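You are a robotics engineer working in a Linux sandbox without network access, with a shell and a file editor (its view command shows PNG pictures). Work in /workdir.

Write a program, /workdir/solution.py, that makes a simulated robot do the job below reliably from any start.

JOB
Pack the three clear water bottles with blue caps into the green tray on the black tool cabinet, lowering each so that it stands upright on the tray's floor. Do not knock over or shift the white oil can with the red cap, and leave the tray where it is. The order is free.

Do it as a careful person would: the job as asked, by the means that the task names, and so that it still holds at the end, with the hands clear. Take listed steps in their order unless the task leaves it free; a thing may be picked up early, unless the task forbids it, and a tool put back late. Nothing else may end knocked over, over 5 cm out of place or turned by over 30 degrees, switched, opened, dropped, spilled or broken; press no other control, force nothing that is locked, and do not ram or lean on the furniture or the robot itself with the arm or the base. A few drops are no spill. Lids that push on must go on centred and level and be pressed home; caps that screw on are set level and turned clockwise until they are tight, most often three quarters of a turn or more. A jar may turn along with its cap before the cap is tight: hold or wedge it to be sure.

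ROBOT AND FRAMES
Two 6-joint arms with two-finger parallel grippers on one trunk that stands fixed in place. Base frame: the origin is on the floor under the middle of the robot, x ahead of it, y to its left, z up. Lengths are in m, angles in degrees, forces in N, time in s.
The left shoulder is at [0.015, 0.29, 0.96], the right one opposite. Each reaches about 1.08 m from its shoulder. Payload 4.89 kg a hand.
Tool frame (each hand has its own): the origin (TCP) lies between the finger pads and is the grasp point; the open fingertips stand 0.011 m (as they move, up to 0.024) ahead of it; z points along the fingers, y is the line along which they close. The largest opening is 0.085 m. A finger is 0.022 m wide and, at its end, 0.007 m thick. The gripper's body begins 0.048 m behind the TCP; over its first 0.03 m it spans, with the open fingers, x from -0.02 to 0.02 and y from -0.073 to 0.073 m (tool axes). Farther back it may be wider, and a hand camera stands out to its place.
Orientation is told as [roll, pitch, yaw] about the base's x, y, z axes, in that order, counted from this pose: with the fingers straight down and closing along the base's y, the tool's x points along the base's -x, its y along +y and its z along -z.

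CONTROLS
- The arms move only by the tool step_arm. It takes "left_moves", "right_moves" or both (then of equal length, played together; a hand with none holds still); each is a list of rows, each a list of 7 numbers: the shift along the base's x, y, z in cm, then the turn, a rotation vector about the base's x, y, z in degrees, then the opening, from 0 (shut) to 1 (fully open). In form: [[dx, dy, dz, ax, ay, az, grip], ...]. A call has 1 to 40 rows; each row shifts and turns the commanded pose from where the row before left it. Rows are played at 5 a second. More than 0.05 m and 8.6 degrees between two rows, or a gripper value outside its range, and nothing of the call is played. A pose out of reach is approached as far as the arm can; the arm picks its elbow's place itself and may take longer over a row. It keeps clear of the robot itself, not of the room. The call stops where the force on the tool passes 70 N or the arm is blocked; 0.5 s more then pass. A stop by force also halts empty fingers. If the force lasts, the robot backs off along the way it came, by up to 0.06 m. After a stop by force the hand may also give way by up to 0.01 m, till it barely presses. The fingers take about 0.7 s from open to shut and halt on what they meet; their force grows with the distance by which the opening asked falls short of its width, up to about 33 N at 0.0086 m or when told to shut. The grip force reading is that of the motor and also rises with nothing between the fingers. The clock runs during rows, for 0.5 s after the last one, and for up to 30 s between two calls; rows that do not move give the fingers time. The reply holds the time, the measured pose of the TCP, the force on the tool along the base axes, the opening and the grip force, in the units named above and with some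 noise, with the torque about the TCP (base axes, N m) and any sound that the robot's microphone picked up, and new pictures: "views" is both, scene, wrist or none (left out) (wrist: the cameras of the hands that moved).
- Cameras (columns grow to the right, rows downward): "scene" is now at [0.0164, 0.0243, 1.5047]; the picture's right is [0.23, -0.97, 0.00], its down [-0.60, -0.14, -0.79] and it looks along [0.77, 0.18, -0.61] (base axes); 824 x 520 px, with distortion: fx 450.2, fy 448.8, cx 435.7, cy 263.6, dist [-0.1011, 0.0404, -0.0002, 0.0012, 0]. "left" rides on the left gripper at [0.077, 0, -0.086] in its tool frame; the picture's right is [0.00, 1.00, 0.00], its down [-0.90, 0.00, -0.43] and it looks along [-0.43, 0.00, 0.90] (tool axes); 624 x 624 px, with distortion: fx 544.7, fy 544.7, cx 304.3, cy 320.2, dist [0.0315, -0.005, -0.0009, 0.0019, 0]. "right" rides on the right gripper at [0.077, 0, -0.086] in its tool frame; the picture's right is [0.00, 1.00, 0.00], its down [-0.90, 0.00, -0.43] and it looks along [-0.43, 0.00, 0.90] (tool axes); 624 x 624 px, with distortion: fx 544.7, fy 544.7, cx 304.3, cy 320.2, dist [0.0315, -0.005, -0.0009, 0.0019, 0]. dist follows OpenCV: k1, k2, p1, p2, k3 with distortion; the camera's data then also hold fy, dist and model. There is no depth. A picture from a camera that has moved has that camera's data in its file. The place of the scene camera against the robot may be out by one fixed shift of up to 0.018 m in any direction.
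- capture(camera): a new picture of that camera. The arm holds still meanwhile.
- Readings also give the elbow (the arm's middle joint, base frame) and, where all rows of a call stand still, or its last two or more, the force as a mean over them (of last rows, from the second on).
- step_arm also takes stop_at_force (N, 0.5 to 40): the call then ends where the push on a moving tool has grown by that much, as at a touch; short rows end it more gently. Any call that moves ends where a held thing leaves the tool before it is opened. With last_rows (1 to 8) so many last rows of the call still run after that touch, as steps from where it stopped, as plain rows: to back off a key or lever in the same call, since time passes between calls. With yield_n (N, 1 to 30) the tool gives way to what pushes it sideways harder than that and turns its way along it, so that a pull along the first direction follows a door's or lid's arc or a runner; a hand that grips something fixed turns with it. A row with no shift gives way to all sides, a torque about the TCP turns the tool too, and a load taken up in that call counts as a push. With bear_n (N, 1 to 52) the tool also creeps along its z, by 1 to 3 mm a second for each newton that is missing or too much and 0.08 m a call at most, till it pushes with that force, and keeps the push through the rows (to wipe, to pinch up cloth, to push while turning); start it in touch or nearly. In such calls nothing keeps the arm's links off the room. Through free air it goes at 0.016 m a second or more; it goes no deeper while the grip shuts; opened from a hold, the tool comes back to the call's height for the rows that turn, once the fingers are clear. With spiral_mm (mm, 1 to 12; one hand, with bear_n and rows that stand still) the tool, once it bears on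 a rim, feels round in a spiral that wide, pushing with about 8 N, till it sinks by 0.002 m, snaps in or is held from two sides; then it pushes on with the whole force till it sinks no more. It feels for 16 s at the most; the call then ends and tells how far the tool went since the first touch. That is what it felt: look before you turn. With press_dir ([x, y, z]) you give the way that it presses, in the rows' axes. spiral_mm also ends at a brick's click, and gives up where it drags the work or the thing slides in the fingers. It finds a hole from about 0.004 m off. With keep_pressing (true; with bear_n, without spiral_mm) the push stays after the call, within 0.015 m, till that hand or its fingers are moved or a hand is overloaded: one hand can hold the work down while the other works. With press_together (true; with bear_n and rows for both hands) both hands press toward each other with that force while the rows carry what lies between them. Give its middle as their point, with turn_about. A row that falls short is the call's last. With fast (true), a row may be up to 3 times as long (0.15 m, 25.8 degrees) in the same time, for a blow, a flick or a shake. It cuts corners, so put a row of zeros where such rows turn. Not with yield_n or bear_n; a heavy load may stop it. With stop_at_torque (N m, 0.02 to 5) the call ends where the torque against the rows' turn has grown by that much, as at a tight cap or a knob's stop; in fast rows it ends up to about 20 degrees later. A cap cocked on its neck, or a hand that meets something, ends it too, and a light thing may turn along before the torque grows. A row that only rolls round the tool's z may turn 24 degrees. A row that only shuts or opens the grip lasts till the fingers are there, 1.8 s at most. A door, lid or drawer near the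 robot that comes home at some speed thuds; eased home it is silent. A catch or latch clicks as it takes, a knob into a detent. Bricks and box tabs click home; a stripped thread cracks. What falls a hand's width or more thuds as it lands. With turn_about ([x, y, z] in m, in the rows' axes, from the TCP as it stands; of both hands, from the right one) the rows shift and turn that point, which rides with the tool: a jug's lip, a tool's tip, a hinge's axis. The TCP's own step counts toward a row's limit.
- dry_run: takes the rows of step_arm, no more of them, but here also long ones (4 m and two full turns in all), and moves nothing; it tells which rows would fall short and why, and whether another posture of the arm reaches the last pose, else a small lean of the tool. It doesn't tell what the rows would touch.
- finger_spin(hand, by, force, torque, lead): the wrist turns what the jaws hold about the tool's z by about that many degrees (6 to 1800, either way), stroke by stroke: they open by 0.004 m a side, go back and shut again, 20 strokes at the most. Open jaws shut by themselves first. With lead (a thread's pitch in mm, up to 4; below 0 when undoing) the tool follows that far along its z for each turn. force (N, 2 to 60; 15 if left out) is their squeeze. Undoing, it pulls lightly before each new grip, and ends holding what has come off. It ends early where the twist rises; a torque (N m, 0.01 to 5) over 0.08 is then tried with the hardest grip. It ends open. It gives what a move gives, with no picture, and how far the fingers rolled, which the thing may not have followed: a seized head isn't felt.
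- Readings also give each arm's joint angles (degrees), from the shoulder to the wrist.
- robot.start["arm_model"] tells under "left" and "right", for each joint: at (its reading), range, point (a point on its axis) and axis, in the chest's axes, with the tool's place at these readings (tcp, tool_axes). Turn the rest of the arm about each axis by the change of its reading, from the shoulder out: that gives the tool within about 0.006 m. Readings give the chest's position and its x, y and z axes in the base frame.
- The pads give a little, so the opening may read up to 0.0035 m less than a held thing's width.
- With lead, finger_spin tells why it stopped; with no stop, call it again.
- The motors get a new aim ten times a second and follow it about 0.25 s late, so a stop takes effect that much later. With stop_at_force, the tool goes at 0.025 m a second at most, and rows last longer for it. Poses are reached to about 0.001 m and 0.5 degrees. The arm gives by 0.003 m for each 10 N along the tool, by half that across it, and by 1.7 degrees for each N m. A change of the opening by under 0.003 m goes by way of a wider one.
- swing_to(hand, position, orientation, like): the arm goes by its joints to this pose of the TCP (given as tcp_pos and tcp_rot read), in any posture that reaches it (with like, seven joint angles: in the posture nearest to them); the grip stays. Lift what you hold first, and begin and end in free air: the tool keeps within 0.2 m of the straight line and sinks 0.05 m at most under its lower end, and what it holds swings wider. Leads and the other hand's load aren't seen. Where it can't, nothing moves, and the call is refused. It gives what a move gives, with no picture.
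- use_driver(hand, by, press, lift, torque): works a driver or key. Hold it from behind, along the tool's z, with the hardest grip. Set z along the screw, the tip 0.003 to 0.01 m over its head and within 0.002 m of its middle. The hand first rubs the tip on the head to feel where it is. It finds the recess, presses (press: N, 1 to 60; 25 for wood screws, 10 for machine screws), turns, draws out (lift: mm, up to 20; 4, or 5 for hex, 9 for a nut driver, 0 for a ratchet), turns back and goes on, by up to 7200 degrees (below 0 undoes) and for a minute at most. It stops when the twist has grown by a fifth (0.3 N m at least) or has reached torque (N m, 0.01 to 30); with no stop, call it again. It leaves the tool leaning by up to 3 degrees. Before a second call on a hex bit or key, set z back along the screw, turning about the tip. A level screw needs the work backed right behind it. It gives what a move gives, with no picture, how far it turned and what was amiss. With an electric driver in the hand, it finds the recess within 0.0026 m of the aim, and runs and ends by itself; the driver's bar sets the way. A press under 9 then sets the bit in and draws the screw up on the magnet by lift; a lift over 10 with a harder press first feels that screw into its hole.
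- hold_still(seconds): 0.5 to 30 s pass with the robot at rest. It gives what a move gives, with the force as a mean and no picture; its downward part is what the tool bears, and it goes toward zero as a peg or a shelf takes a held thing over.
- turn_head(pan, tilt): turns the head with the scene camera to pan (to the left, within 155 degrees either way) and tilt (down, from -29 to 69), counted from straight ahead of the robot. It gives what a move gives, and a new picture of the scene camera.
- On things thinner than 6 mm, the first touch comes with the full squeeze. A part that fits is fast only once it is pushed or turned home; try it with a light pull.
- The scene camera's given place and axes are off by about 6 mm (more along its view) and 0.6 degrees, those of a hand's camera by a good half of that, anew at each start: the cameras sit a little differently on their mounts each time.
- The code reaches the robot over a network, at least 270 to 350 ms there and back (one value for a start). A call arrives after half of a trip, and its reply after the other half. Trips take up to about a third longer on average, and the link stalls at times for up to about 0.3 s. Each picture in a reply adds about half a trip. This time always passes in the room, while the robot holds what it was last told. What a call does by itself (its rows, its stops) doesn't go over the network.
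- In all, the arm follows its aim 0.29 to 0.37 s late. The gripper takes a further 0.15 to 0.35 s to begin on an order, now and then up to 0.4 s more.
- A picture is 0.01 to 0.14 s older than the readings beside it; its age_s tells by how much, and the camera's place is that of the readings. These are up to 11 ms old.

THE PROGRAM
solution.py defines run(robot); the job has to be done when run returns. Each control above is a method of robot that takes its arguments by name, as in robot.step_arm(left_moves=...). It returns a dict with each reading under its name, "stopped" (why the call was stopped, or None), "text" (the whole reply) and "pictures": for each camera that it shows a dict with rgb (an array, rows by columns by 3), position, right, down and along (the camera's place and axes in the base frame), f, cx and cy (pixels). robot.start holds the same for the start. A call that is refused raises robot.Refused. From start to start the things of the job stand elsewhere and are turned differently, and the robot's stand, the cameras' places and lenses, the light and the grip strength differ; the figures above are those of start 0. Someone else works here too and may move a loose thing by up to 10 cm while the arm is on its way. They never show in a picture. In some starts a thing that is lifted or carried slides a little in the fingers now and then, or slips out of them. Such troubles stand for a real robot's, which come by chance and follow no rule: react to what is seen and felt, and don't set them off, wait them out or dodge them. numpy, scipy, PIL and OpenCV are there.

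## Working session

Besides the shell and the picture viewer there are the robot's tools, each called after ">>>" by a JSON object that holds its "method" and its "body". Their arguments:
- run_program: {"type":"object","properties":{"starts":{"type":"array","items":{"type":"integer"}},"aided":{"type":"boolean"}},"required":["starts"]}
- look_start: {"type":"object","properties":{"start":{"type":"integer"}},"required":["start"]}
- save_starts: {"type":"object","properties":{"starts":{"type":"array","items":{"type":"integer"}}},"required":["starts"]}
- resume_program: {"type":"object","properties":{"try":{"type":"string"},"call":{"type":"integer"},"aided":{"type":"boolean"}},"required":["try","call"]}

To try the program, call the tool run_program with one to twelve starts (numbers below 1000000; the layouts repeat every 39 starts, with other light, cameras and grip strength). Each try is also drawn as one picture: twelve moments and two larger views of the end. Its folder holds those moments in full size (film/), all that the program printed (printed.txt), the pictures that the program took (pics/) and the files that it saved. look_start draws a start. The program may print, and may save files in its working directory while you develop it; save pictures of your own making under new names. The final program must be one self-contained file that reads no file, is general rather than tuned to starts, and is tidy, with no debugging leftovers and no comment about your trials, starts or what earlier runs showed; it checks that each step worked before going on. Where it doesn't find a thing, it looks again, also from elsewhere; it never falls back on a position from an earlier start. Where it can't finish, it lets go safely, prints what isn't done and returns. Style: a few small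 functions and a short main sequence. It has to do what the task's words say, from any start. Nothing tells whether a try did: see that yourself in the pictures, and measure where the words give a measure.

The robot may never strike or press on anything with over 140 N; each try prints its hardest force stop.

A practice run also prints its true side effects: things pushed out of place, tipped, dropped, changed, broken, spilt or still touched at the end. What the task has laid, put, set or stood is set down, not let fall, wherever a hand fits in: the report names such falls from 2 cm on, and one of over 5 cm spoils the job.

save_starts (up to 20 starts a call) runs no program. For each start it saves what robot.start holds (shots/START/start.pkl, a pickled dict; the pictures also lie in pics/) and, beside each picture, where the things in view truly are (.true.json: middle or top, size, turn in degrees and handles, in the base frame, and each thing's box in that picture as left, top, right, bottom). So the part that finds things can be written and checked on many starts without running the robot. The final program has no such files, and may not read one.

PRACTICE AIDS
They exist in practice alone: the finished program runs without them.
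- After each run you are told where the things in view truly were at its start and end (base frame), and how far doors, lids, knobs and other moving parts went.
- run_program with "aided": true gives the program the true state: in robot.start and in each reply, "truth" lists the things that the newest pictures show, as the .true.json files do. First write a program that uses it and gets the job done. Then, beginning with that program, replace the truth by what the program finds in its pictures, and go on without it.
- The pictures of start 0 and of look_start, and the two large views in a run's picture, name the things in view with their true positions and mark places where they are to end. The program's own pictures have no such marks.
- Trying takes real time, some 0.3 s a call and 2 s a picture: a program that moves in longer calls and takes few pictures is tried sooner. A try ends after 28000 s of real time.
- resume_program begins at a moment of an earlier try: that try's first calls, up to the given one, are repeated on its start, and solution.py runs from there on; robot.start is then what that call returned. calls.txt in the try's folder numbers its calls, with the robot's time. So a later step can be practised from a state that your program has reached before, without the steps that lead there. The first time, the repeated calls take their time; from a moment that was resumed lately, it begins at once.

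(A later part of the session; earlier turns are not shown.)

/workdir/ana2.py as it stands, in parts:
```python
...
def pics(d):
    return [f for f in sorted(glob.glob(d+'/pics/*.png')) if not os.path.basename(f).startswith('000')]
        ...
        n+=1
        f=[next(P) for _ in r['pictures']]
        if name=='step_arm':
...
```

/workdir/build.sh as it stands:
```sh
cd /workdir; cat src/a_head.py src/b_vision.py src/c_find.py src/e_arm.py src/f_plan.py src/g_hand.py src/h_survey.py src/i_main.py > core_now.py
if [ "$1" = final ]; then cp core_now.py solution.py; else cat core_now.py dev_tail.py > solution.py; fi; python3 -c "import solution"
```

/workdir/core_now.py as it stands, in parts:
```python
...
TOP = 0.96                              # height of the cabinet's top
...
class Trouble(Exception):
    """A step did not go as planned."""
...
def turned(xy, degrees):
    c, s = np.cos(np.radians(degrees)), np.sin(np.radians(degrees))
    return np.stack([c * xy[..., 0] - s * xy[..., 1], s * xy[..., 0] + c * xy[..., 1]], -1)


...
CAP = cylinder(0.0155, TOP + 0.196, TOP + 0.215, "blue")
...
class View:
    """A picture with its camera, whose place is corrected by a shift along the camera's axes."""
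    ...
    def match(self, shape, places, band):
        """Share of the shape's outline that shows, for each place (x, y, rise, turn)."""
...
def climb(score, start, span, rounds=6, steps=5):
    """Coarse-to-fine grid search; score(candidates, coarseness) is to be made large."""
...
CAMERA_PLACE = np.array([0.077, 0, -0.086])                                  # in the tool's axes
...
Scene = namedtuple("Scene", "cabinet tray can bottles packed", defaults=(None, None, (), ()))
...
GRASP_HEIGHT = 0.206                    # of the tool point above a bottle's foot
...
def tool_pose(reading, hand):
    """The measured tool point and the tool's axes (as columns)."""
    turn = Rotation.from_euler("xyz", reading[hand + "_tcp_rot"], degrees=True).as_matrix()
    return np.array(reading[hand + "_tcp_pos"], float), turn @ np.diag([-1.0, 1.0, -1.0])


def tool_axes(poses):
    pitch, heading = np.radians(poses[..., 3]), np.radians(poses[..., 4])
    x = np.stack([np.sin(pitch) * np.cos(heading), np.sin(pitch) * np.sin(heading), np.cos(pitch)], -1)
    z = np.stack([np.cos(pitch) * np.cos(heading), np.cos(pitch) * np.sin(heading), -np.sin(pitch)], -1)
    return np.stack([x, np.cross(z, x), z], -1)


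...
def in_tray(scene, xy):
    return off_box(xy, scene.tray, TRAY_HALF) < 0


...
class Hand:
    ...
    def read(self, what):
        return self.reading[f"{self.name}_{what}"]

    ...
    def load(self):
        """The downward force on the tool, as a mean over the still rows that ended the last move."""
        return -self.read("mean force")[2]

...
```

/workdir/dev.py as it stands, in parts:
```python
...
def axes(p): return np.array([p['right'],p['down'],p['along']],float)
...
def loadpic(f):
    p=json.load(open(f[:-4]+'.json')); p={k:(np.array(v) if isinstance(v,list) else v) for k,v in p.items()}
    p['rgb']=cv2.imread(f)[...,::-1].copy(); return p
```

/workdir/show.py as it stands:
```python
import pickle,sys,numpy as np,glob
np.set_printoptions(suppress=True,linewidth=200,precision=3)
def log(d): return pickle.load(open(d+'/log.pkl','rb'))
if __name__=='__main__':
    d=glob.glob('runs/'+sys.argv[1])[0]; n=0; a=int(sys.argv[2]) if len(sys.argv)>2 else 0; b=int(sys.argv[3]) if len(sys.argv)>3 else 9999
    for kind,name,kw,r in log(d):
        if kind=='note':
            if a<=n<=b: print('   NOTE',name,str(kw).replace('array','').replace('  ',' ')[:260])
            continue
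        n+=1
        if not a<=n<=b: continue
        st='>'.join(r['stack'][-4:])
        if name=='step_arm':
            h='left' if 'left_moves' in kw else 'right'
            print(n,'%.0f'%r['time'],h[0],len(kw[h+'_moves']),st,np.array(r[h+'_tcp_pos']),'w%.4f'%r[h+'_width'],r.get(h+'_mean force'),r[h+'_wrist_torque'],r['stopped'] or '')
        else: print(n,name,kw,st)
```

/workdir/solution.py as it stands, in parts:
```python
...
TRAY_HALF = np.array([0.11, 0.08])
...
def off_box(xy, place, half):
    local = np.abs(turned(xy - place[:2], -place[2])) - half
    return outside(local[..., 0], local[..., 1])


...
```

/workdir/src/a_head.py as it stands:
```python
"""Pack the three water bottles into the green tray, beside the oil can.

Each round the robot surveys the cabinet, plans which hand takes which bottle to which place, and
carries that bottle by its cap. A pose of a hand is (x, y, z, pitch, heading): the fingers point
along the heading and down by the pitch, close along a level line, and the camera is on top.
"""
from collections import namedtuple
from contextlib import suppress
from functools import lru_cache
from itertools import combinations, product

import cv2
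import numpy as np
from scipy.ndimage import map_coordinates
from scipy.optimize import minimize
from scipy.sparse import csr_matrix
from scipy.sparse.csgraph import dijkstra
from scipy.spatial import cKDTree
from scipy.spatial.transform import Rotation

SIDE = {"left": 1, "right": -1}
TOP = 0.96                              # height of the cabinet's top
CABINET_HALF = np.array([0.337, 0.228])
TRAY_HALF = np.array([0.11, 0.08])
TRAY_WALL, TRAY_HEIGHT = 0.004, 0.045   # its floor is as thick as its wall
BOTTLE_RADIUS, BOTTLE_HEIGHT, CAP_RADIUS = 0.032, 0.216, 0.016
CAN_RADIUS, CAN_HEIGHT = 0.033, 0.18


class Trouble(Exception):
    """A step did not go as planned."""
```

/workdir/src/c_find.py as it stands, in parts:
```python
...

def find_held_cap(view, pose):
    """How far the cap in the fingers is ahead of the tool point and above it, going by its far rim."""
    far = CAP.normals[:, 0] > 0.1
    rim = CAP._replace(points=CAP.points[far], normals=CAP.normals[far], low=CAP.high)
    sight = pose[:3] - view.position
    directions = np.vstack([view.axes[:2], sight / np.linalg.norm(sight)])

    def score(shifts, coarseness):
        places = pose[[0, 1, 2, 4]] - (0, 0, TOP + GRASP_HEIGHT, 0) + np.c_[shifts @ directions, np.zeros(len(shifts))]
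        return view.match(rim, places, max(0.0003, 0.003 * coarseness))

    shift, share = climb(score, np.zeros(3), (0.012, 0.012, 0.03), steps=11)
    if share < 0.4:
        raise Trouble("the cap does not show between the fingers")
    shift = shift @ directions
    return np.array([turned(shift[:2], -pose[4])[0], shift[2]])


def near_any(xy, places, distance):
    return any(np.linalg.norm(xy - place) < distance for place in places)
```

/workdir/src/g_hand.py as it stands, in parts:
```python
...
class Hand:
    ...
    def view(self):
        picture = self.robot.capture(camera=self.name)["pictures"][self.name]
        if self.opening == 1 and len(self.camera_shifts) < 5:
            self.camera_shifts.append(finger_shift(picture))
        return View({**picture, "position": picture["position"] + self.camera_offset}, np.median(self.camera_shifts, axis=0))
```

>>> {"method": "run_program", "body": {"starts": [19500,23401,27302,31203,35104,39005,42906,46807,50708,54609,58510,62411]}}

```text
start 19500: the program ran to its end; ended at 335 s after 110 calls; force stops 0; side effects: none; picture: runs/012_start19500/film.png
truly, at the start (base frame, m): water bottle middle [0.87, -0.153, 1.066], turned -34.0 degrees; pass tray top [0.824, 0.124, 0.964], turned -128.0 degrees; water bottle middle [0.562, 0.278, 1.066], turned 47.0 degrees; water bottle middle [0.665, 0.225, 1.066], turned 45.0 degrees; penetrating oil can middle [0.837, 0.19, 1.045], turned -128.0 degrees; lid middle [0.562, 0.278, 1.17], turned 47.0 degrees; lid middle [0.665, 0.225, 1.17], turned 45.0 degrees
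truly, at the end (base frame, m): water bottle middle [0.811, 0.056, 1.07], turned -19.0 degrees; water bottle middle [0.863, 0.118, 1.07], turned 16.0 degrees; water bottle middle [0.786, 0.125, 1.07], turned 14.0 degrees; penetrating oil can middle [0.837, 0.19, 1.045], turned -128.0 degrees
truly, parts that move: top tool cabinet drawer slides from 0 (shut) to 375 (open) mm: 0 at the start, 0 to 0 on the way, 0 at the end; second tool cabinet drawer slides from 0 (shut) to 375 (open) mm: 0 at the start, 0 to 0 on the way, 0 at the end; scan spray bottle trigger turns from 0 (shut) to 20 (open) degrees: -0 at the start, -0 to -0 on the way, -0 at the end

start 23401: the program ran to its end; ended at 385 s after 123 calls; force stops 0; side effects: none; picture: runs/012_start23401/film.png
truly, at the start (base frame, m): water bottle middle [0.788, -0.643, 1.066], turned 101.0 degrees; pass tray top [0.578, -0.416, 0.964], turned -86.0 degrees; water bottle middle [0.532, -0.248, 1.066], turned 104.0 degrees; water bottle middle [0.636, -0.215, 1.066], turned 0.0 degrees; penetrating oil can middle [0.544, -0.358, 1.045], turned -86.0 degrees; lid middle [0.544, -0.358, 1.117], turned -86.0 degrees; lid middle [0.532, -0.248, 1.17], turned 104.0 degrees; lid middle [0.636, -0.215, 1.17], turned 0.0 degrees; parts tray middle [0.578, -0.416, 0.982], turned -86.0 degrees; top tool cabinet drawer middle [0.501, -0.5, 0.872], slid to 0.0 (shut 0.0, open 0.375); lid middle [0.788, -0.643, 1.17], turned 101.0 degrees
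truly, at the end (base frame, m): water bottle middle [0.616, -0.471, 1.07], turned -144.0 degrees; water bottle middle [0.55, -0.436, 1.07], turned 124.0 degrees; water bottle middle [0.611, -0.391, 1.07], turned -15.0 degrees; penetrating oil can middle [0.544, -0.358, 1.045], turned -86.0 degrees; lid middle [0.55, -0.436, 1.174], turned 124.0 degrees; lid middle [0.611, -0.391, 1.174], turned -15.0 degrees; lid middle [0.616, -0.471, 1.174], turned -144.0 degrees; lid middle [0.544, -0.358, 1.117], turned -86.0 degrees
truly, parts that move: top tool cabinet drawer slides from 0 (shut) to 375 (open) mm: 0 at the start, 0 to 0 on the way, 0 at the end; second tool cabinet drawer slides from 0 (shut) to 375 (open) mm: 0 at the start, 0 to 0 on the way, 0 at the end

start 27302: the program ran to its end; ended at 348 s after 106 calls; force stops 0; side effects: none; picture: runs/012_start27302/film.png
truly, at the start (base frame, m): water bottle middle [0.878, -0.059, 1.066], turned -20.0 degrees; water bottle middle [0.766, 0.145, 1.066], turned -29.0 degrees; water bottle middle [0.77, 0.296, 1.066], turned -58.0 degrees; penetrating oil can middle [0.641, 0.027, 1.045], turned -45.0 degrees; lid middle [0.77, 0.296, 1.17], turned -58.0 degrees; lid middle [0.641, 0.027, 1.117], turned -45.0 degrees; lid middle [0.766, 0.145, 1.17], turned -29.0 degrees; parts tray middle [0.704, 0.006, 0.982], turned -45.0 degrees
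truly, at the end (base frame, m): water bottle middle [0.773, -0.016, 1.07], turned -24.0 degrees; water bottle middle [0.696, -0.031, 1.07], turned -44.0 degrees; water bottle middle [0.715, 0.046, 1.07], turned -88.0 degrees; penetrating oil can middle [0.641, 0.027, 1.045], turned -45.0 degrees
truly, parts that move: top tool cabinet drawer slides from 0 (shut) to 375 (open) mm: 0 at the start, 0 to 0 on the way, 0 at the end; second tool cabinet drawer slides from 0 (shut) to 375 (open) mm: 0 at the start, 0 to 0 on the way, 0 at the end

start 31203: the program ran to its end; ended at 375 s after 115 calls; force stops 0; side effects: none; picture: runs/012_start31203/film.png
truly, at the start (base frame, m): water bottle middle [0.919, -0.103, 1.066], turned -174.0 degrees; pass tray top [0.874, 0.184, 0.964], turned -128.0 degrees; water bottle middle [0.648, 0.109, 1.066], turned -28.0 degrees; water bottle middle [0.651, 0.264, 1.066], turned 32.0 degrees; penetrating oil can middle [0.888, 0.25, 1.045], turned -128.0 degrees; lid middle [0.651, 0.264, 1.17], turned 32.0 degrees; lid middle [0.648, 0.109, 1.17], turned -28.0 degrees
truly, at the end (base frame, m): water bottle middle [0.862, 0.116, 1.07], turned -164.0 degrees; water bottle middle [0.91, 0.178, 1.07], turned -23.0 degrees; water bottle middle [0.835, 0.188, 1.07], turned 2.0 degrees; penetrating oil can middle [0.888, 0.249, 1.045], turned -128.0 degrees
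truly, parts that move: top tool cabinet drawer slides from 0 (shut) to 375 (open) mm: 0 at the start, 0 to 0 on the way, 0 at the end; second tool cabinet drawer slides from 0 (shut) to 375 (open) mm: 0 at the start, 0 to 0 on the way, 0 at the end

start 35104: the program ran to its end; ended at 347 s after 112 calls; force stops 0; side effects: none; picture: runs/012_start35104/film.png
truly, at the start (base frame, m): water bottle middle [0.981, -0.126, 1.066], turned -178.0 degrees; pass tray top [0.87, 0.182, 0.964], turned 161.0 degrees; water bottle middle [0.646, 0.057, 1.066], turned 49.0 degrees; water bottle middle [0.73, 0.325, 1.066], turned 25.0 degrees; penetrating oil can middle [0.937, 0.191, 1.045], turned 161.0 degrees; lid middle [0.646, 0.057, 1.17], turned 49.0 degrees; lid middle [0.73, 0.325, 1.17], turned 25.0 degrees
truly, at the end (base frame, m): water bottle middle [0.871, 0.14, 1.07], turned -158.0 degrees; water bottle middle [0.801, 0.172, 1.07], turned 74.0 degrees; water bottle middle [0.862, 0.221, 1.07], turned 25.0 degrees; penetrating oil can middle [0.937, 0.191, 1.045], turned 161.0 degrees
truly, parts that move: top tool cabinet drawer slides from 0 (shut) to 375 (open) mm: 0 at the start, 0 to 0 on the way, 0 at the end; second tool cabinet drawer slides from 0 (shut) to 375 (open) mm: 0 at the start, 0 to 0 on the way, 0 at the end; scan spray bottle trigger turns from 0 (shut) to 20 (open) degrees: -0 at the start, -0 to -0 on the way, -0 at the end

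start 39005: the program ran to its end; ended at 340 s after 106 calls; force stops 0; side effects: none; picture: runs/012_start39005/film.png
truly, at the start (base frame, m): water bottle middle [0.919, 0.016, 1.066], turned 31.0 degrees; pass tray top [0.723, 0.161, 0.964], turned 149.0 degrees; water bottle middle [0.614, -0.001, 1.066], turned 144.0 degrees; water bottle middle [0.612, 0.325, 1.066], turned 103.0 degrees; penetrating oil can middle [0.79, 0.156, 1.045], turned 149.0 degrees; lid middle [0.612, 0.325, 1.17], turned 103.0 degrees; lid middle [0.614, -0.001, 1.17], turned 144.0 degrees; lid middle [0.79, 0.156, 1.117], turned 149.0 degrees; parts tray middle [0.723, 0.161, 0.982], turned 149.0 degrees
truly, at the end (base frame, m): water bottle middle [0.723, 0.122, 1.07], turned 41.0 degrees; water bottle middle [0.721, 0.198, 1.07], turned 167.0 degrees; water bottle middle [0.652, 0.166, 1.07], turned 73.0 degrees; penetrating oil can middle [0.79, 0.156, 1.045], turned 149.0 degrees; lid middle [0.652, 0.166, 1.174], turned 73.0 degrees
truly, parts that move: top tool cabinet drawer slides from 0 (shut) to 375 (open) mm: 0 at the start, 0 to 0 on the way, 0 at the end; second tool cabinet drawer slides from 0 (shut) to 375 (open) mm: 0 at the start, 0 to 0 on the way, 0 at the end

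start 42906: the program ran to its end; ended at 369 s after 114 calls; force stops 0; side effects: none; picture: runs/012_start42906/film.png
truly, at the start (base frame, m): water bottle middle [0.863, -0.068, 1.066], turned 170.0 degrees; pass tray top [0.93, 0.093, 0.964], turned 137.0 degrees; water bottle middle [0.556, 0.156, 1.066], turned -90.0 degrees; water bottle middle [0.776, 0.374, 1.066], turned 105.0 degrees; penetrating oil can middle [0.994, 0.074, 1.045], turned 137.0 degrees; lid middle [0.556, 0.156, 1.17], turned -90.0 degrees; lid middle [0.863, -0.068, 1.17], turned 170.0 degrees
truly, at the end (base frame, m): water bottle middle [0.918, 0.053, 1.07], turned 170.0 degrees; water bottle middle [0.861, 0.108, 1.07], turned -71.0 degrees; water bottle middle [0.934, 0.131, 1.07], turned 75.0 degrees; penetrating oil can middle [0.994, 0.074, 1.045], turned 137.0 degrees
truly, parts that move: top tool cabinet drawer slides from 0 (shut) to 375 (open) mm: 0 at the start, 0 to 0 on the way, 0 at the end; second tool cabinet drawer slides from 0 (shut) to 375 (open) mm: 0 at the start, 0 to 0 on the way, 0 at the end

start 46807: the program ran to its end; ended at 387 s after 122 calls; force stops 0; side effects: none; picture: runs/012_start46807/film.png
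truly, at the start (base frame, m): water bottle middle [0.747, -0.119, 1.066], turned 11.0 degrees; pass tray top [0.948, 0.014, 0.964], turned 178.0 degrees; water bottle middle [0.542, 0.071, 1.066], turned 11.0 degrees; water bottle middle [0.814, 0.274, 1.066], turned 34.0 degrees; penetrating oil can middle [1.009, 0.042, 1.045], turned 178.0 degrees; lid middle [0.542, 0.071, 1.17], turned 11.0 degrees
truly, at the end (base frame, m): water bottle middle [0.966, -0.017, 1.07], turned 23.0 degrees; water bottle middle [0.887, -0.017, 1.07], turned -14.0 degrees; water bottle middle [0.93, 0.045, 1.07], turned 19.0 degrees; penetrating oil can middle [1.009, 0.042, 1.045], turned 178.0 degrees
truly, parts that move: top tool cabinet drawer slides from 0 (shut) to 375 (open) mm: 0 at the start, 0 to 0 on the way, 0 at the end; second tool cabinet drawer slides from 0 (shut) to 375 (open) mm: 0 at the start, 0 to 0 on the way, 0 at the end

start 50708: the program ran to its end; ended at 358 s after 117 calls; force stops 0; side effects: none; picture: runs/012_start50708/film.png
truly, at the start (base frame, m): water bottle middle [0.907, -0.089, 1.066], turned 115.0 degrees; pass tray top [0.728, 0.004, 0.964], turned -101.0 degrees; water bottle middle [0.458, 0.131, 1.066], turned -132.0 degrees; water bottle middle [0.749, 0.264, 1.066], turned 98.0 degrees; penetrating oil can middle [0.709, 0.068, 1.045], turned -101.0 degrees; lid middle [0.458, 0.131, 1.17], turned -132.0 degrees; lid middle [0.749, 0.264, 1.17], turned 98.0 degrees; lid middle [0.709, 0.068, 1.117], turned -101.0 degrees; parts tray middle [0.728, 0.004, 0.982], turned -101.0 degrees
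truly, at the end (base frame, m): water bottle middle [0.749, -0.067, 1.07], turned -179.0 degrees; pass tray top [0.728, 0.004, 0.964], turned -101.0 degrees; water bottle middle [0.694, -0.012, 1.07], turned -154.0 degrees; water bottle middle [0.763, 0.013, 1.07], turned 83.0 degrees; penetrating oil can middle [0.71, 0.068, 1.045], turned -101.0 degrees
truly, parts that move: top tool cabinet drawer slides from 0 (shut) to 375 (open) mm: 0 at the start, 0 to 0 on the way, 0 at the end; second tool cabinet drawer slides from 0 (shut) to 375 (open) mm: 0 at the start, 0 to 0 on the way, 0 at the end; scan spray bottle trigger turns from 0 (shut) to 20 (open) degrees: -0 at the start, -0 to -0 on the way, -0 at the end

start 54609: the program ran to its end; ended at 359 s after 111 calls; force stops 0; side effects: none; picture: runs/012_start54609/film.png
truly, at the start (base frame, m): water bottle middle [0.894, -0.235, 1.066], turned -81.0 degrees; pass tray top [0.772, 0.069, 0.964], turned 167.0 degrees; water bottle middle [0.648, 0.236, 1.066], turned 120.0 degrees; water bottle middle [0.778, 0.342, 1.066], turned -55.0 degrees; penetrating oil can middle [0.837, 0.085, 1.045], turned 167.0 degrees
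truly, at the end (base frame, m): water bottle middle [0.783, 0.033, 1.07], turned -65.0 degrees; water bottle middle [0.706, 0.055, 1.07], turned 90.0 degrees; water bottle middle [0.761, 0.107, 1.07], turned -81.0 degrees; penetrating oil can middle [0.837, 0.085, 1.045], turned 167.0 degrees
truly, parts that move: top tool cabinet drawer slides from 0 (shut) to 375 (open) mm: 0 at the start, 0 to 0 on the way, 0 at the end; second tool cabinet drawer slides from 0 (shut) to 375 (open) mm: 0 at the start, 0 to 0 on the way, 0 at the end

start 58510: the program ran to its end; ended at 363 s after 116 calls; force stops 0; side effects: none; picture: runs/012_start58510/film.png
truly, at the start (base frame, m): water bottle middle [0.87, -0.195, 1.066], turned 11.0 degrees; pass tray top [0.87, 0.156, 0.964], turned 132.0 degrees; water bottle middle [0.605, 0.096, 1.066], turned -130.0 degrees; water bottle middle [0.758, 0.339, 1.066], turned 76.0 degrees; penetrating oil can middle [0.933, 0.131, 1.045], turned 132.0 degrees; lid middle [0.605, 0.096, 1.17], turned -130.0 degrees
truly, at the end (base frame, m): water bottle middle [0.858, 0.12, 1.07], turned 21.0 degrees; pass tray top [0.87, 0.156, 0.964], turned 132.0 degrees; water bottle middle [0.807, 0.181, 1.07], turned -110.0 degrees; water bottle middle [0.884, 0.194, 1.07], turned 52.0 degrees; penetrating oil can middle [0.933, 0.131, 1.045], turned 132.0 degrees
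truly, parts that move: top tool cabinet drawer slides from 0 (shut) to 375 (open) mm: 0 at the start, 0 to 0 on the way, 0 at the end; second tool cabinet drawer slides from 0 (shut) to 375 (open) mm: 0 at the start, 0 to 0 on the way, 0 at the end

start 62411: the program ran to its end; ended at 404 s after 126 calls; force stops 0; side effects: none; picture: runs/012_start62411/film.png
truly, at the start (base frame, m): water bottle middle [0.952, 0.206, 1.066], turned 125.0 degrees; pass tray top [0.783, 0.033, 0.964], turned 14.0 degrees; water bottle middle [0.515, 0.189, 1.066], turned 30.0 degrees; water bottle middle [0.706, 0.366, 1.066], turned 25.0 degrees; penetrating oil can middle [0.733, -0.011, 1.045], turned 14.0 degrees; lid middle [0.515, 0.189, 1.17], turned 30.0 degrees; lid middle [0.706, 0.366, 1.17], turned 25.0 degrees; lid middle [0.733, -0.011, 1.117], turned 14.0 degrees
truly, at the end (base frame, m): water bottle middle [0.836, 0.08, 1.07], turned 65.0 degrees; water bottle middle [0.758, 0.059, 1.07], turned 15.0 degrees; water bottle middle [0.813, 0.007, 1.07], turned 10.0 degrees; penetrating oil can middle [0.733, -0.011, 1.045], turned 14.0 degrees
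truly, parts that move: top tool cabinet drawer slides from 0 (shut) to 375 (open) mm: 0 at the start, 0 to 0 on the way, 0 at the end; second tool cabinet drawer slides from 0 (shut) to 375 (open) mm: 0 at the start, 0 to 0 on the way, 0 at the end
```

```bash
cd /workdir && cat > t_n.py <<'E'
from show import *
import os
exec(open('core_now.py').read())
Ls=pickle.load(open('layouts.pkl','rb'))
for d in sorted(glob.glob('runs/'+sys.argv[1]),key=lambda d:(d.split('_')[0],int(d.split('start')[1])%39)):
    s=int(d.split('start')[1]); cab,tray,B=Ls[s%39]; can=tray[:2]+turned(np.array([-.06,-.03]),tray[2])
    o=[]; held=[]; err=0; zg=None; side=0; comp=0
    for kind,name,kw,r in log(d):
        if kind=='note':
            if name=='held': held.append(kw)
            if name=='scene':
                sc=Scene(*kw); err=max(err,np.linalg.norm(sc.tray[:2]-tray[:2]),np.linalg.norm(sc.can-can),*[np.linalg.norm(B-b,axis=1).min() for b in sc.bottles if not in_tray(sc,b)])
            continue
        if name!='step_arm': continue
        h='left' if 'left_moves' in kw else 'right'
        if 'grip' in r['stack'] and 'grasp' in r['stack']: zg=r[h+'_tcp_pos'][2]; held=[]; comp=0
        if 'watch_load' in r['stack']: comp+=1
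        if r.get(h+'_mean force'): side=max(side,np.hypot(*r[h+'_mean force'][:2]))
        if r['stopped'] and 'set_down' not in r['stack']: o.append('STOP '+'>'.join(r['stack']))
        if 'set_down' in r['stack']:
            H=np.array(held)-held[0]; o.append('dz%.0f h%.0f/%.0f%s'%(1000*(r[h+'_tcp_pos'][2]-zg)-4,H[np.abs(H[:,0]).argmax(),0],H[np.abs(H[:,1]).argmax(),1],'*'*comp))
    print(s,s%39,'err%.0f F%.1f'%(1000*err,side),' | '.join(o),open(d+'/printed.txt').read().strip()[:300])
E
python3 t_n.py '012_*'
```

```text
19500 0 err2 F0.5 dz0 h2/-2 | dz-0 h2/-1 | dz0 h1/1 
23401 1 err4 F0.6 dz0 h1/-3 | dz0 h2/-5* | dz0 h2/-2 
27302 2 err3 F0.5 dz0 h-2/-2 | dz-0 h-0/-1 | dz0 h-2/2 
31203 3 err3 F0.6 dz0 h1/-6* | dz0 h0/-2 | dz0 h1/-2 
35104 4 err3 F0.6 dz0 h1/-2 | dz0 h3/-6* | dz0 h0/-2 
39005 5 err2 F0.5 dz1 h0/-2 | dz0 h1/-1 | dz0 h1/-3 
42906 6 err3 F0.5 dz0 h-1/-2 | dz0 h-1/-3 | dz0 h1/-2 
46807 7 err2 F0.6 dz0 h1/-1 | dz0 h2/-2 | dz2 h2/-2 
50708 8 err3 F0.5 dz-0 h1/1 | dz0 h-2/-2 | dz0 h1/2 
54609 9 err3 F0.6 dz0 h1/1 | dz0 h1/-1 | dz-0 h1/1 
58510 10 err2 F0.5 dz0 h1/-3 | dz0 h-2/-2 | dz0 h-1/-3 
62411 11 err2 F0.6 dz0 h-1/-1 | dz-0 h1/1 | dz0 h-0/-2 
```

```bash
cd /workdir && cat > t_u.py <<'E'
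from ana2 import *
from PIL import Image
d=glob.glob('runs/'+sys.argv[1])[0]; P=iter(pics(d)); want=int(sys.argv[2]); k=0; ims=[]; f=None
for kind,name,kw,r in log(d):
    if kind=='note':
        if name=='move': k+=1
        if name=='held' and k==want: ims.append((lastwrist,kw))
        continue
    for c in r['pictures']:
        f=next(P)
        if c!='scene': lastwrist=f
out=[]
for f,h in ims:
    im=np.array(Image.open(f).convert('RGB'))[330:624,160:460].copy(); cv2.putText(im,str(h),(5,20),0,.6,(255,255,0),2); out.append(im)
Image.fromarray(np.hstack(out[:6])).save('v/held.png')
E
python3 t_u.py 012_start35104 2
```

```text
(no output)
```

View /workdir/v/held.png

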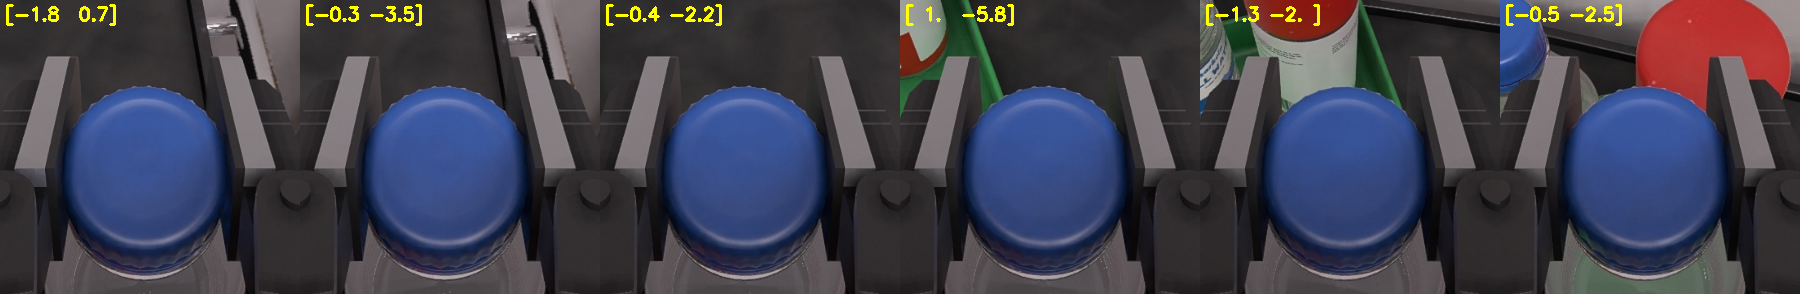

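```bash
cd /workdir && cat > t_v.py <<'E'
from ana2 import *
import os
def collect():
    S=[]
    for d in sorted(glob.glob('runs/012_*')):
        P=iter(pics(d))
        for kind,name,kw,r in log(d):
            if kind=='note':
                if name=='move': S.append([])
                if name=='held': S[-1].append((lastwrist,pose,kw))
                continue
            for c in r['pictures']:
                f=next(P)
                if c!='scene': lastwrist=f
            if name=='step_arm':
                h='left' if 'left_moves' in kw else 'right'; p,ax=tool_pose(r,h)
                pose=np.r_[p,np.degrees(np.arctan2(-ax[2,2],ax[2,0])),np.degrees(np.arctan2(ax[0,1],-ax[1,1]))]
    return S
def held(view,pose,sel,low,band0):
    rim=CAP._replace(points=CAP.points[sel],normals=CAP.normals[sel],low=low)
    sight=pose[:3]-view.position
    directions=np.vstack([view.axes[:2],sight/np.linalg.norm(sight)])
    def score(shifts,coarseness):
        places=pose[[0,1,2,4]]-(0,0,TOP+GRASP_HEIGHT,0)+np.c_[shifts@directions,np.zeros(len(shifts))]
        return view.match(rim,places,max(band0,0.003*coarseness))
    shift,share=climb(score,np.zeros(3),(0.012,0.012,0.03),steps=11)
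    shift=shift@directions
    return np.array([turned(shift[:2],-pose[4])[0]*1000,shift[2]*1000,share])
S=collect()
nx=CAP.normals[:,0]
variants={'now':(nx>.1,CAP.high,.0003),'both':(np.abs(nx)>.5,CAP.low,.0003),'both.7':(np.abs(nx)>.7,CAP.low,.0003),'both.3':(np.abs(nx)>.3,CAP.low,.0003)}
R={k:[] for k in variants}
for s in S:
    V=[]
    for f,pose,_ in s:
        v=View(loadpic(f)); pose=pose.copy(); pose[:3]=v.position-tool_axes(pose)@CAMERA_PLACE; V.append((v,pose))
    for k,a in variants.items():
        H=np.array([held(v,p,*a) for v,p in V]); R[k].append(np.r_[V[0][1][3],np.abs(H[1:,:2]-H[0,:2]).max(0),H[:,2].min(),H[0,:2]])
for k in R:
    A=np.array(R[k]); print(k,'max',A[:,1:3].max(0),'mean',A[:,1:3].mean(0),'share',A[:,3].min(),'seat',A[:,4:].mean(0),A[:,4:].std(0)); print(A[np.argsort(-A[:,2])[:3]])
E
python3 t_v.py
```

```text
now max [0.954 5.243] mean [0.467 1.32 ] share 0.6623523831367493 seat [-0.511  1.043] [2.774 3.673]
[[55.1    0.391  5.243  0.662  1.827  9.056]
 [44.9    0.759  4.699  0.751 -6.882  4.433]
 [40.1    0.877  2.972  0.773 -1.825  2.136]]
both max [5.256 9.922] mean [0.622 1.471] share 0.5438601970672607 seat [ 1.304 -3.99 ] [3.209 4.821]
[[ 30.1     5.256   9.922   0.544   9.283 -18.72 ]
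 [ 34.8     3.128   6.914   0.636   4.51   -9.648]
 [ 30.4     3.156   6.828   0.623  -0.02   -6.313]]
both.7 max [ 5.554 10.372] mean [0.539 1.386] share 0.6946454644203186 seat [ 1.366 -4.249] [3.235 4.943]
[[ 30.1     5.554  10.372   0.695   9.519 -19.213]
 [ 30.4     3.161   6.795   0.714  -0.02   -6.313]
 [ 35.      2.158   5.833   0.75   -2.07    3.159]]
both.3 max [ 5.314 10.1  ] mean [0.959 2.19 ] share 0.4594630002975464 seat [ 0.993 -3.252] [3.247 4.613]
[[ 30.1     5.314  10.1     0.459   9.283 -18.72 ]
 [ 35.      3.248   7.882   0.516   7.42  -11.507]
 [ 35.1     3.192   7.069   0.511   3.608  -3.742]]
```

```bash
cd /workdir && python3 - <<'E'
p='/workdir/src/c_find.py'; s=open(p).read()
old=s[s.index('def find_held_cap'):s.index('def near_any')]
new='''def find_held_cap(view, pose):
    """How far the cap in the fingers is ahead of the tool point and above it, going by its far rim."""
    far = CAP.normals[:, 0] > 0.1
    rim = CAP._replace(points=CAP.points[far], normals=CAP.normals[far], low=CAP.high)
    sight = -tool_axes(pose) @ CAMERA_PLACE
    expected = np.r_[view.position + sight - (0, 0, TOP + GRASP_HEIGHT), pose[4]]
    directions = np.vstack([view.axes[:2], sight / np.linalg.norm(sight)])

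    def score(shifts, coarseness):
        places = expected + np.c_[shifts @ directions, np.zeros(len(shifts))]
        return view.match(rim, places, max(0.0003, 0.003 * coarseness))

    shift, share = climb(score, np.zeros(3), (0.012, 0.012, 0.03), steps=11)
    if share < 0.4:
        raise Trouble("the cap does not show between the fingers")
    shift = shift @ directions
    return np.array([turned(shift[:2], -pose[4])[0], shift[2]])


'''
open(p,'w').write(s.replace(old,new))
import pickle,numpy as np
Ls=pickle.load(open('layouts.pkl','rb'))
for k in range(12,24): print(k,Ls[k][1].round(3),Ls[k][2].round(3).tolist())
E
python3 - <<'E'
import sys; sys.path.insert(0,'/workdir')
from show import *
L=log(glob.glob('/workdir/runs/007_start1')[0])
print([l for l in L if l[0]=='call' and l[1]=='capture'][0][3].get('truth'))
E
```

```text
12 [ 0.787  0.227 51.   ] [[1.018, -0.094], [0.622, 0.105], [0.525, 0.221]]
13 [ 8.93e-01 -8.00e-03 -1.38e+02] [[0.907, -0.252], [0.679, 0.082], [0.824, 0.143]]
14 [   0.865    0.135 -110.   ] [[0.879, -0.097], [0.557, 0.211], [0.812, 0.407]]
15 [ 8.12e-01  1.12e-01 -1.68e+02] [[0.781, -0.168], [0.49, 0.175], [0.719, 0.333]]
16 [9.50e-01 1.02e-01 1.67e+02] [[0.878, -0.174], [0.698, 0.054], [0.617, 0.303]]
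17 [  0.901   0.148 -80.   ] [[1.045, -0.085], [0.778, -0.018], [0.649, 0.211]]
18 [ 7.59e-01  8.60e-02 -1.29e+02] [[1.001, 0.172], [0.675, 0.239], [0.779, 0.32]]
19 [7.77e-01 4.00e-03 1.60e+01] [[0.839, -0.189], [0.492, 0.127], [0.705, 0.231]]
20 [ 0.847  0.081 38.   ] [[0.894, -0.163], [0.478, 0.161], [0.765, 0.255]]
21 [  0.839   0.224 -46.   ] [[0.93, -0.036], [0.606, 0.066], [0.614, 0.247]]
22 [ 0.844  0.207 56.   ] [[1.04, -0.087], [0.632, 0.264], [0.729, 0.398]]
23 [7.13e-01 7.30e-02 1.41e+02] [[0.923, -0.176], [0.556, 0.262], [0.887, 0.272]]
[{'name': 'water bottle', 'centre': [0.788, -0.643, 1.066], 'size': [0.064, 0.064, 0.213], 'yaw': 101.0, 'tilt': 0, 'foot_top_z': [0.96, 1.173]}, {'name': 'water bottle', 'centre': [0.532, -0.248, 1.066], 'size': [0.064, 0.064, 0.213], 'yaw': 104.0, 'tilt': 0, 'foot_top_z': [0.96, 1.173]}, {'name': 'water bottle', 'centre': [0.636, -0.215, 1.066], 'size': [0.064, 0.064, 0.213], 'yaw': 0.0, 'tilt': 0, 'foot_top_z': [0.96, 1.173]}, {'name': 'penetrating oil can', 'centre': [0.544, -0.358, 1.045], 'size': [0.066, 0.066, 0.162], 'yaw': -86.0, 'tilt': 0, 'foot_top_z': [0.964, 1.125]}, {'name': 'lid', 'centre': [0.532, -0.248, 1.17], 'size': [0.032, 0.032, 0.013], 'yaw': 104.0, 'tilt': 0, 'foot_top_z': [1.163, 1.176]}, {'name': 'lid', 'centre': [0.544, -0.358, 1.117], 'size': [0.066, 0.066, 0.046], 'yaw': -86.0, 'tilt': 0, 'foot_top_z': [1.094, 1.14]}, {'name': 'lid', 'centre': [0.636, -0.215, 1.17], 'size': [0.032, 0.032, 0.013], 'yaw': 0.0, 'tilt': 0, 'foot_top_z': [1.163, 1.176]}]
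```

```bash
cd /workdir && python3 - <<'E'
import pickle,numpy as np
Ls=pickle.load(open('layouts.pkl','rb'))
T={k:[round(float(x),3) for x in Ls[k][2][0]]+[round(float(x),3) for x in Ls[k][1][:2]] for k in range(12,24)}
open('dev_fault.py','w').write('TABLE=%r\n'%T+'''
F={'case':None,'moves':0,'watch':0,'done':False}
_next2=next_move
def next_move(scene):
    global RELAY_COST
    if F['case'] is None:
        F['case']=min(TABLE,key=lambda k:np.linalg.norm(scene.tray[:2]-TABLE[k][2:])+min(np.linalg.norm(b-TABLE[k][:2]) for b in scene.bottles)); print('case',F['case'])
    F['moves']+=1; F['watch']=0; c=F['case']
    if F['moves']==1:
        if c==20:
            RELAY_COST=-3; m=_next2(scene); RELAY_COST=6; return m
        m=_next2(scene); t=int(np.argmin([np.linalg.norm(b-m.take[:2]) for b in scene.bottles])); B=list(scene.bottles)
        inward=lambda b:(scene.cabinet[:2]-b)/np.linalg.norm(scene.cabinet[:2]-b)
        if c in(12,22,23):
            B[t]=B[t]+turned(inward(B[t]),70)*{12:.06,22:.011,23:.025}[c]; return _next2(scene._replace(bottles=B))
        if c==13:
            o=(t+1)%3; B[o]=B[o]+turned(inward(B[o]),90)*.08; return _next2(scene._replace(bottles=B))
        if c==19:
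            d=m.leave[:2]-scene.tray[:2]; d=turned(d,-scene.tray[2]); d=turned(np.array([0,np.sign(d[1])*.018]),scene.tray[2])
            return _next2(scene._replace(tray=scene.tray+np.r_[d,0]))
        return m
    return _next2(scene)
_watch=watch_load
def watch_load(head,hand,scene,seat,slid):
    F['watch']+=1; c=F['case']; rise=hand.pose[2]-TOP-GRASP_HEIGHT; key=hand.name+'_moves'
    def rows(*r): hand.reading=hand.robot.step_arm(**{key:[list(x) for x in r]})
    over=off_box(hand.pose[:2],scene.tray,TRAY_HALF)<-0.035 and np.linalg.norm(hand.pose[:2]-F['leave'][:2])<.005
    if not F['done']:
        if (c==14 and F['watch']==1) or (c==15 and F['watch']==2) or (c==16 and rise>.05) or (c==17 and F['moves']==3 and over) or (c==21 and over):
            F['done']=True; print('drop at',hand.pose.round(3),off_box(hand.pose[:2],scene.tray,TRAY_HALF))
            rows(*[[0,0,0,0,0,0,.5]]*4,*[[0,0,0,0,0,0,0]]*6)
        if c==18 and F['watch']==1:
            F['done']=True; print('slide')
            rows(*[[0,0,-100*rise/4,0,0,0,0]]*4,*[[0,0,0,0,0,0,0]]*3,*[[0,0,0,0,0,0,.6]]*5,[0,0,.8,0,0,0,.6],*[[0,0,0,0,0,0,.6]]*3,*[[0,0,0,0,0,0,0]]*6,[0,0,100*rise-.8,0,0,0,0],*[[0,0,0,0,0,0,0]]*3)
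    return _watch(head,hand,scene,seat,slid)
_transfer=transfer
def transfer(crew,move):
    F['leave']=move.leave; return _transfer(crew,move)
''')
E
sh build.sh; cat dev_fault.py >> solution.py; python3 -c "import solution"
```

```text
(no output)
```

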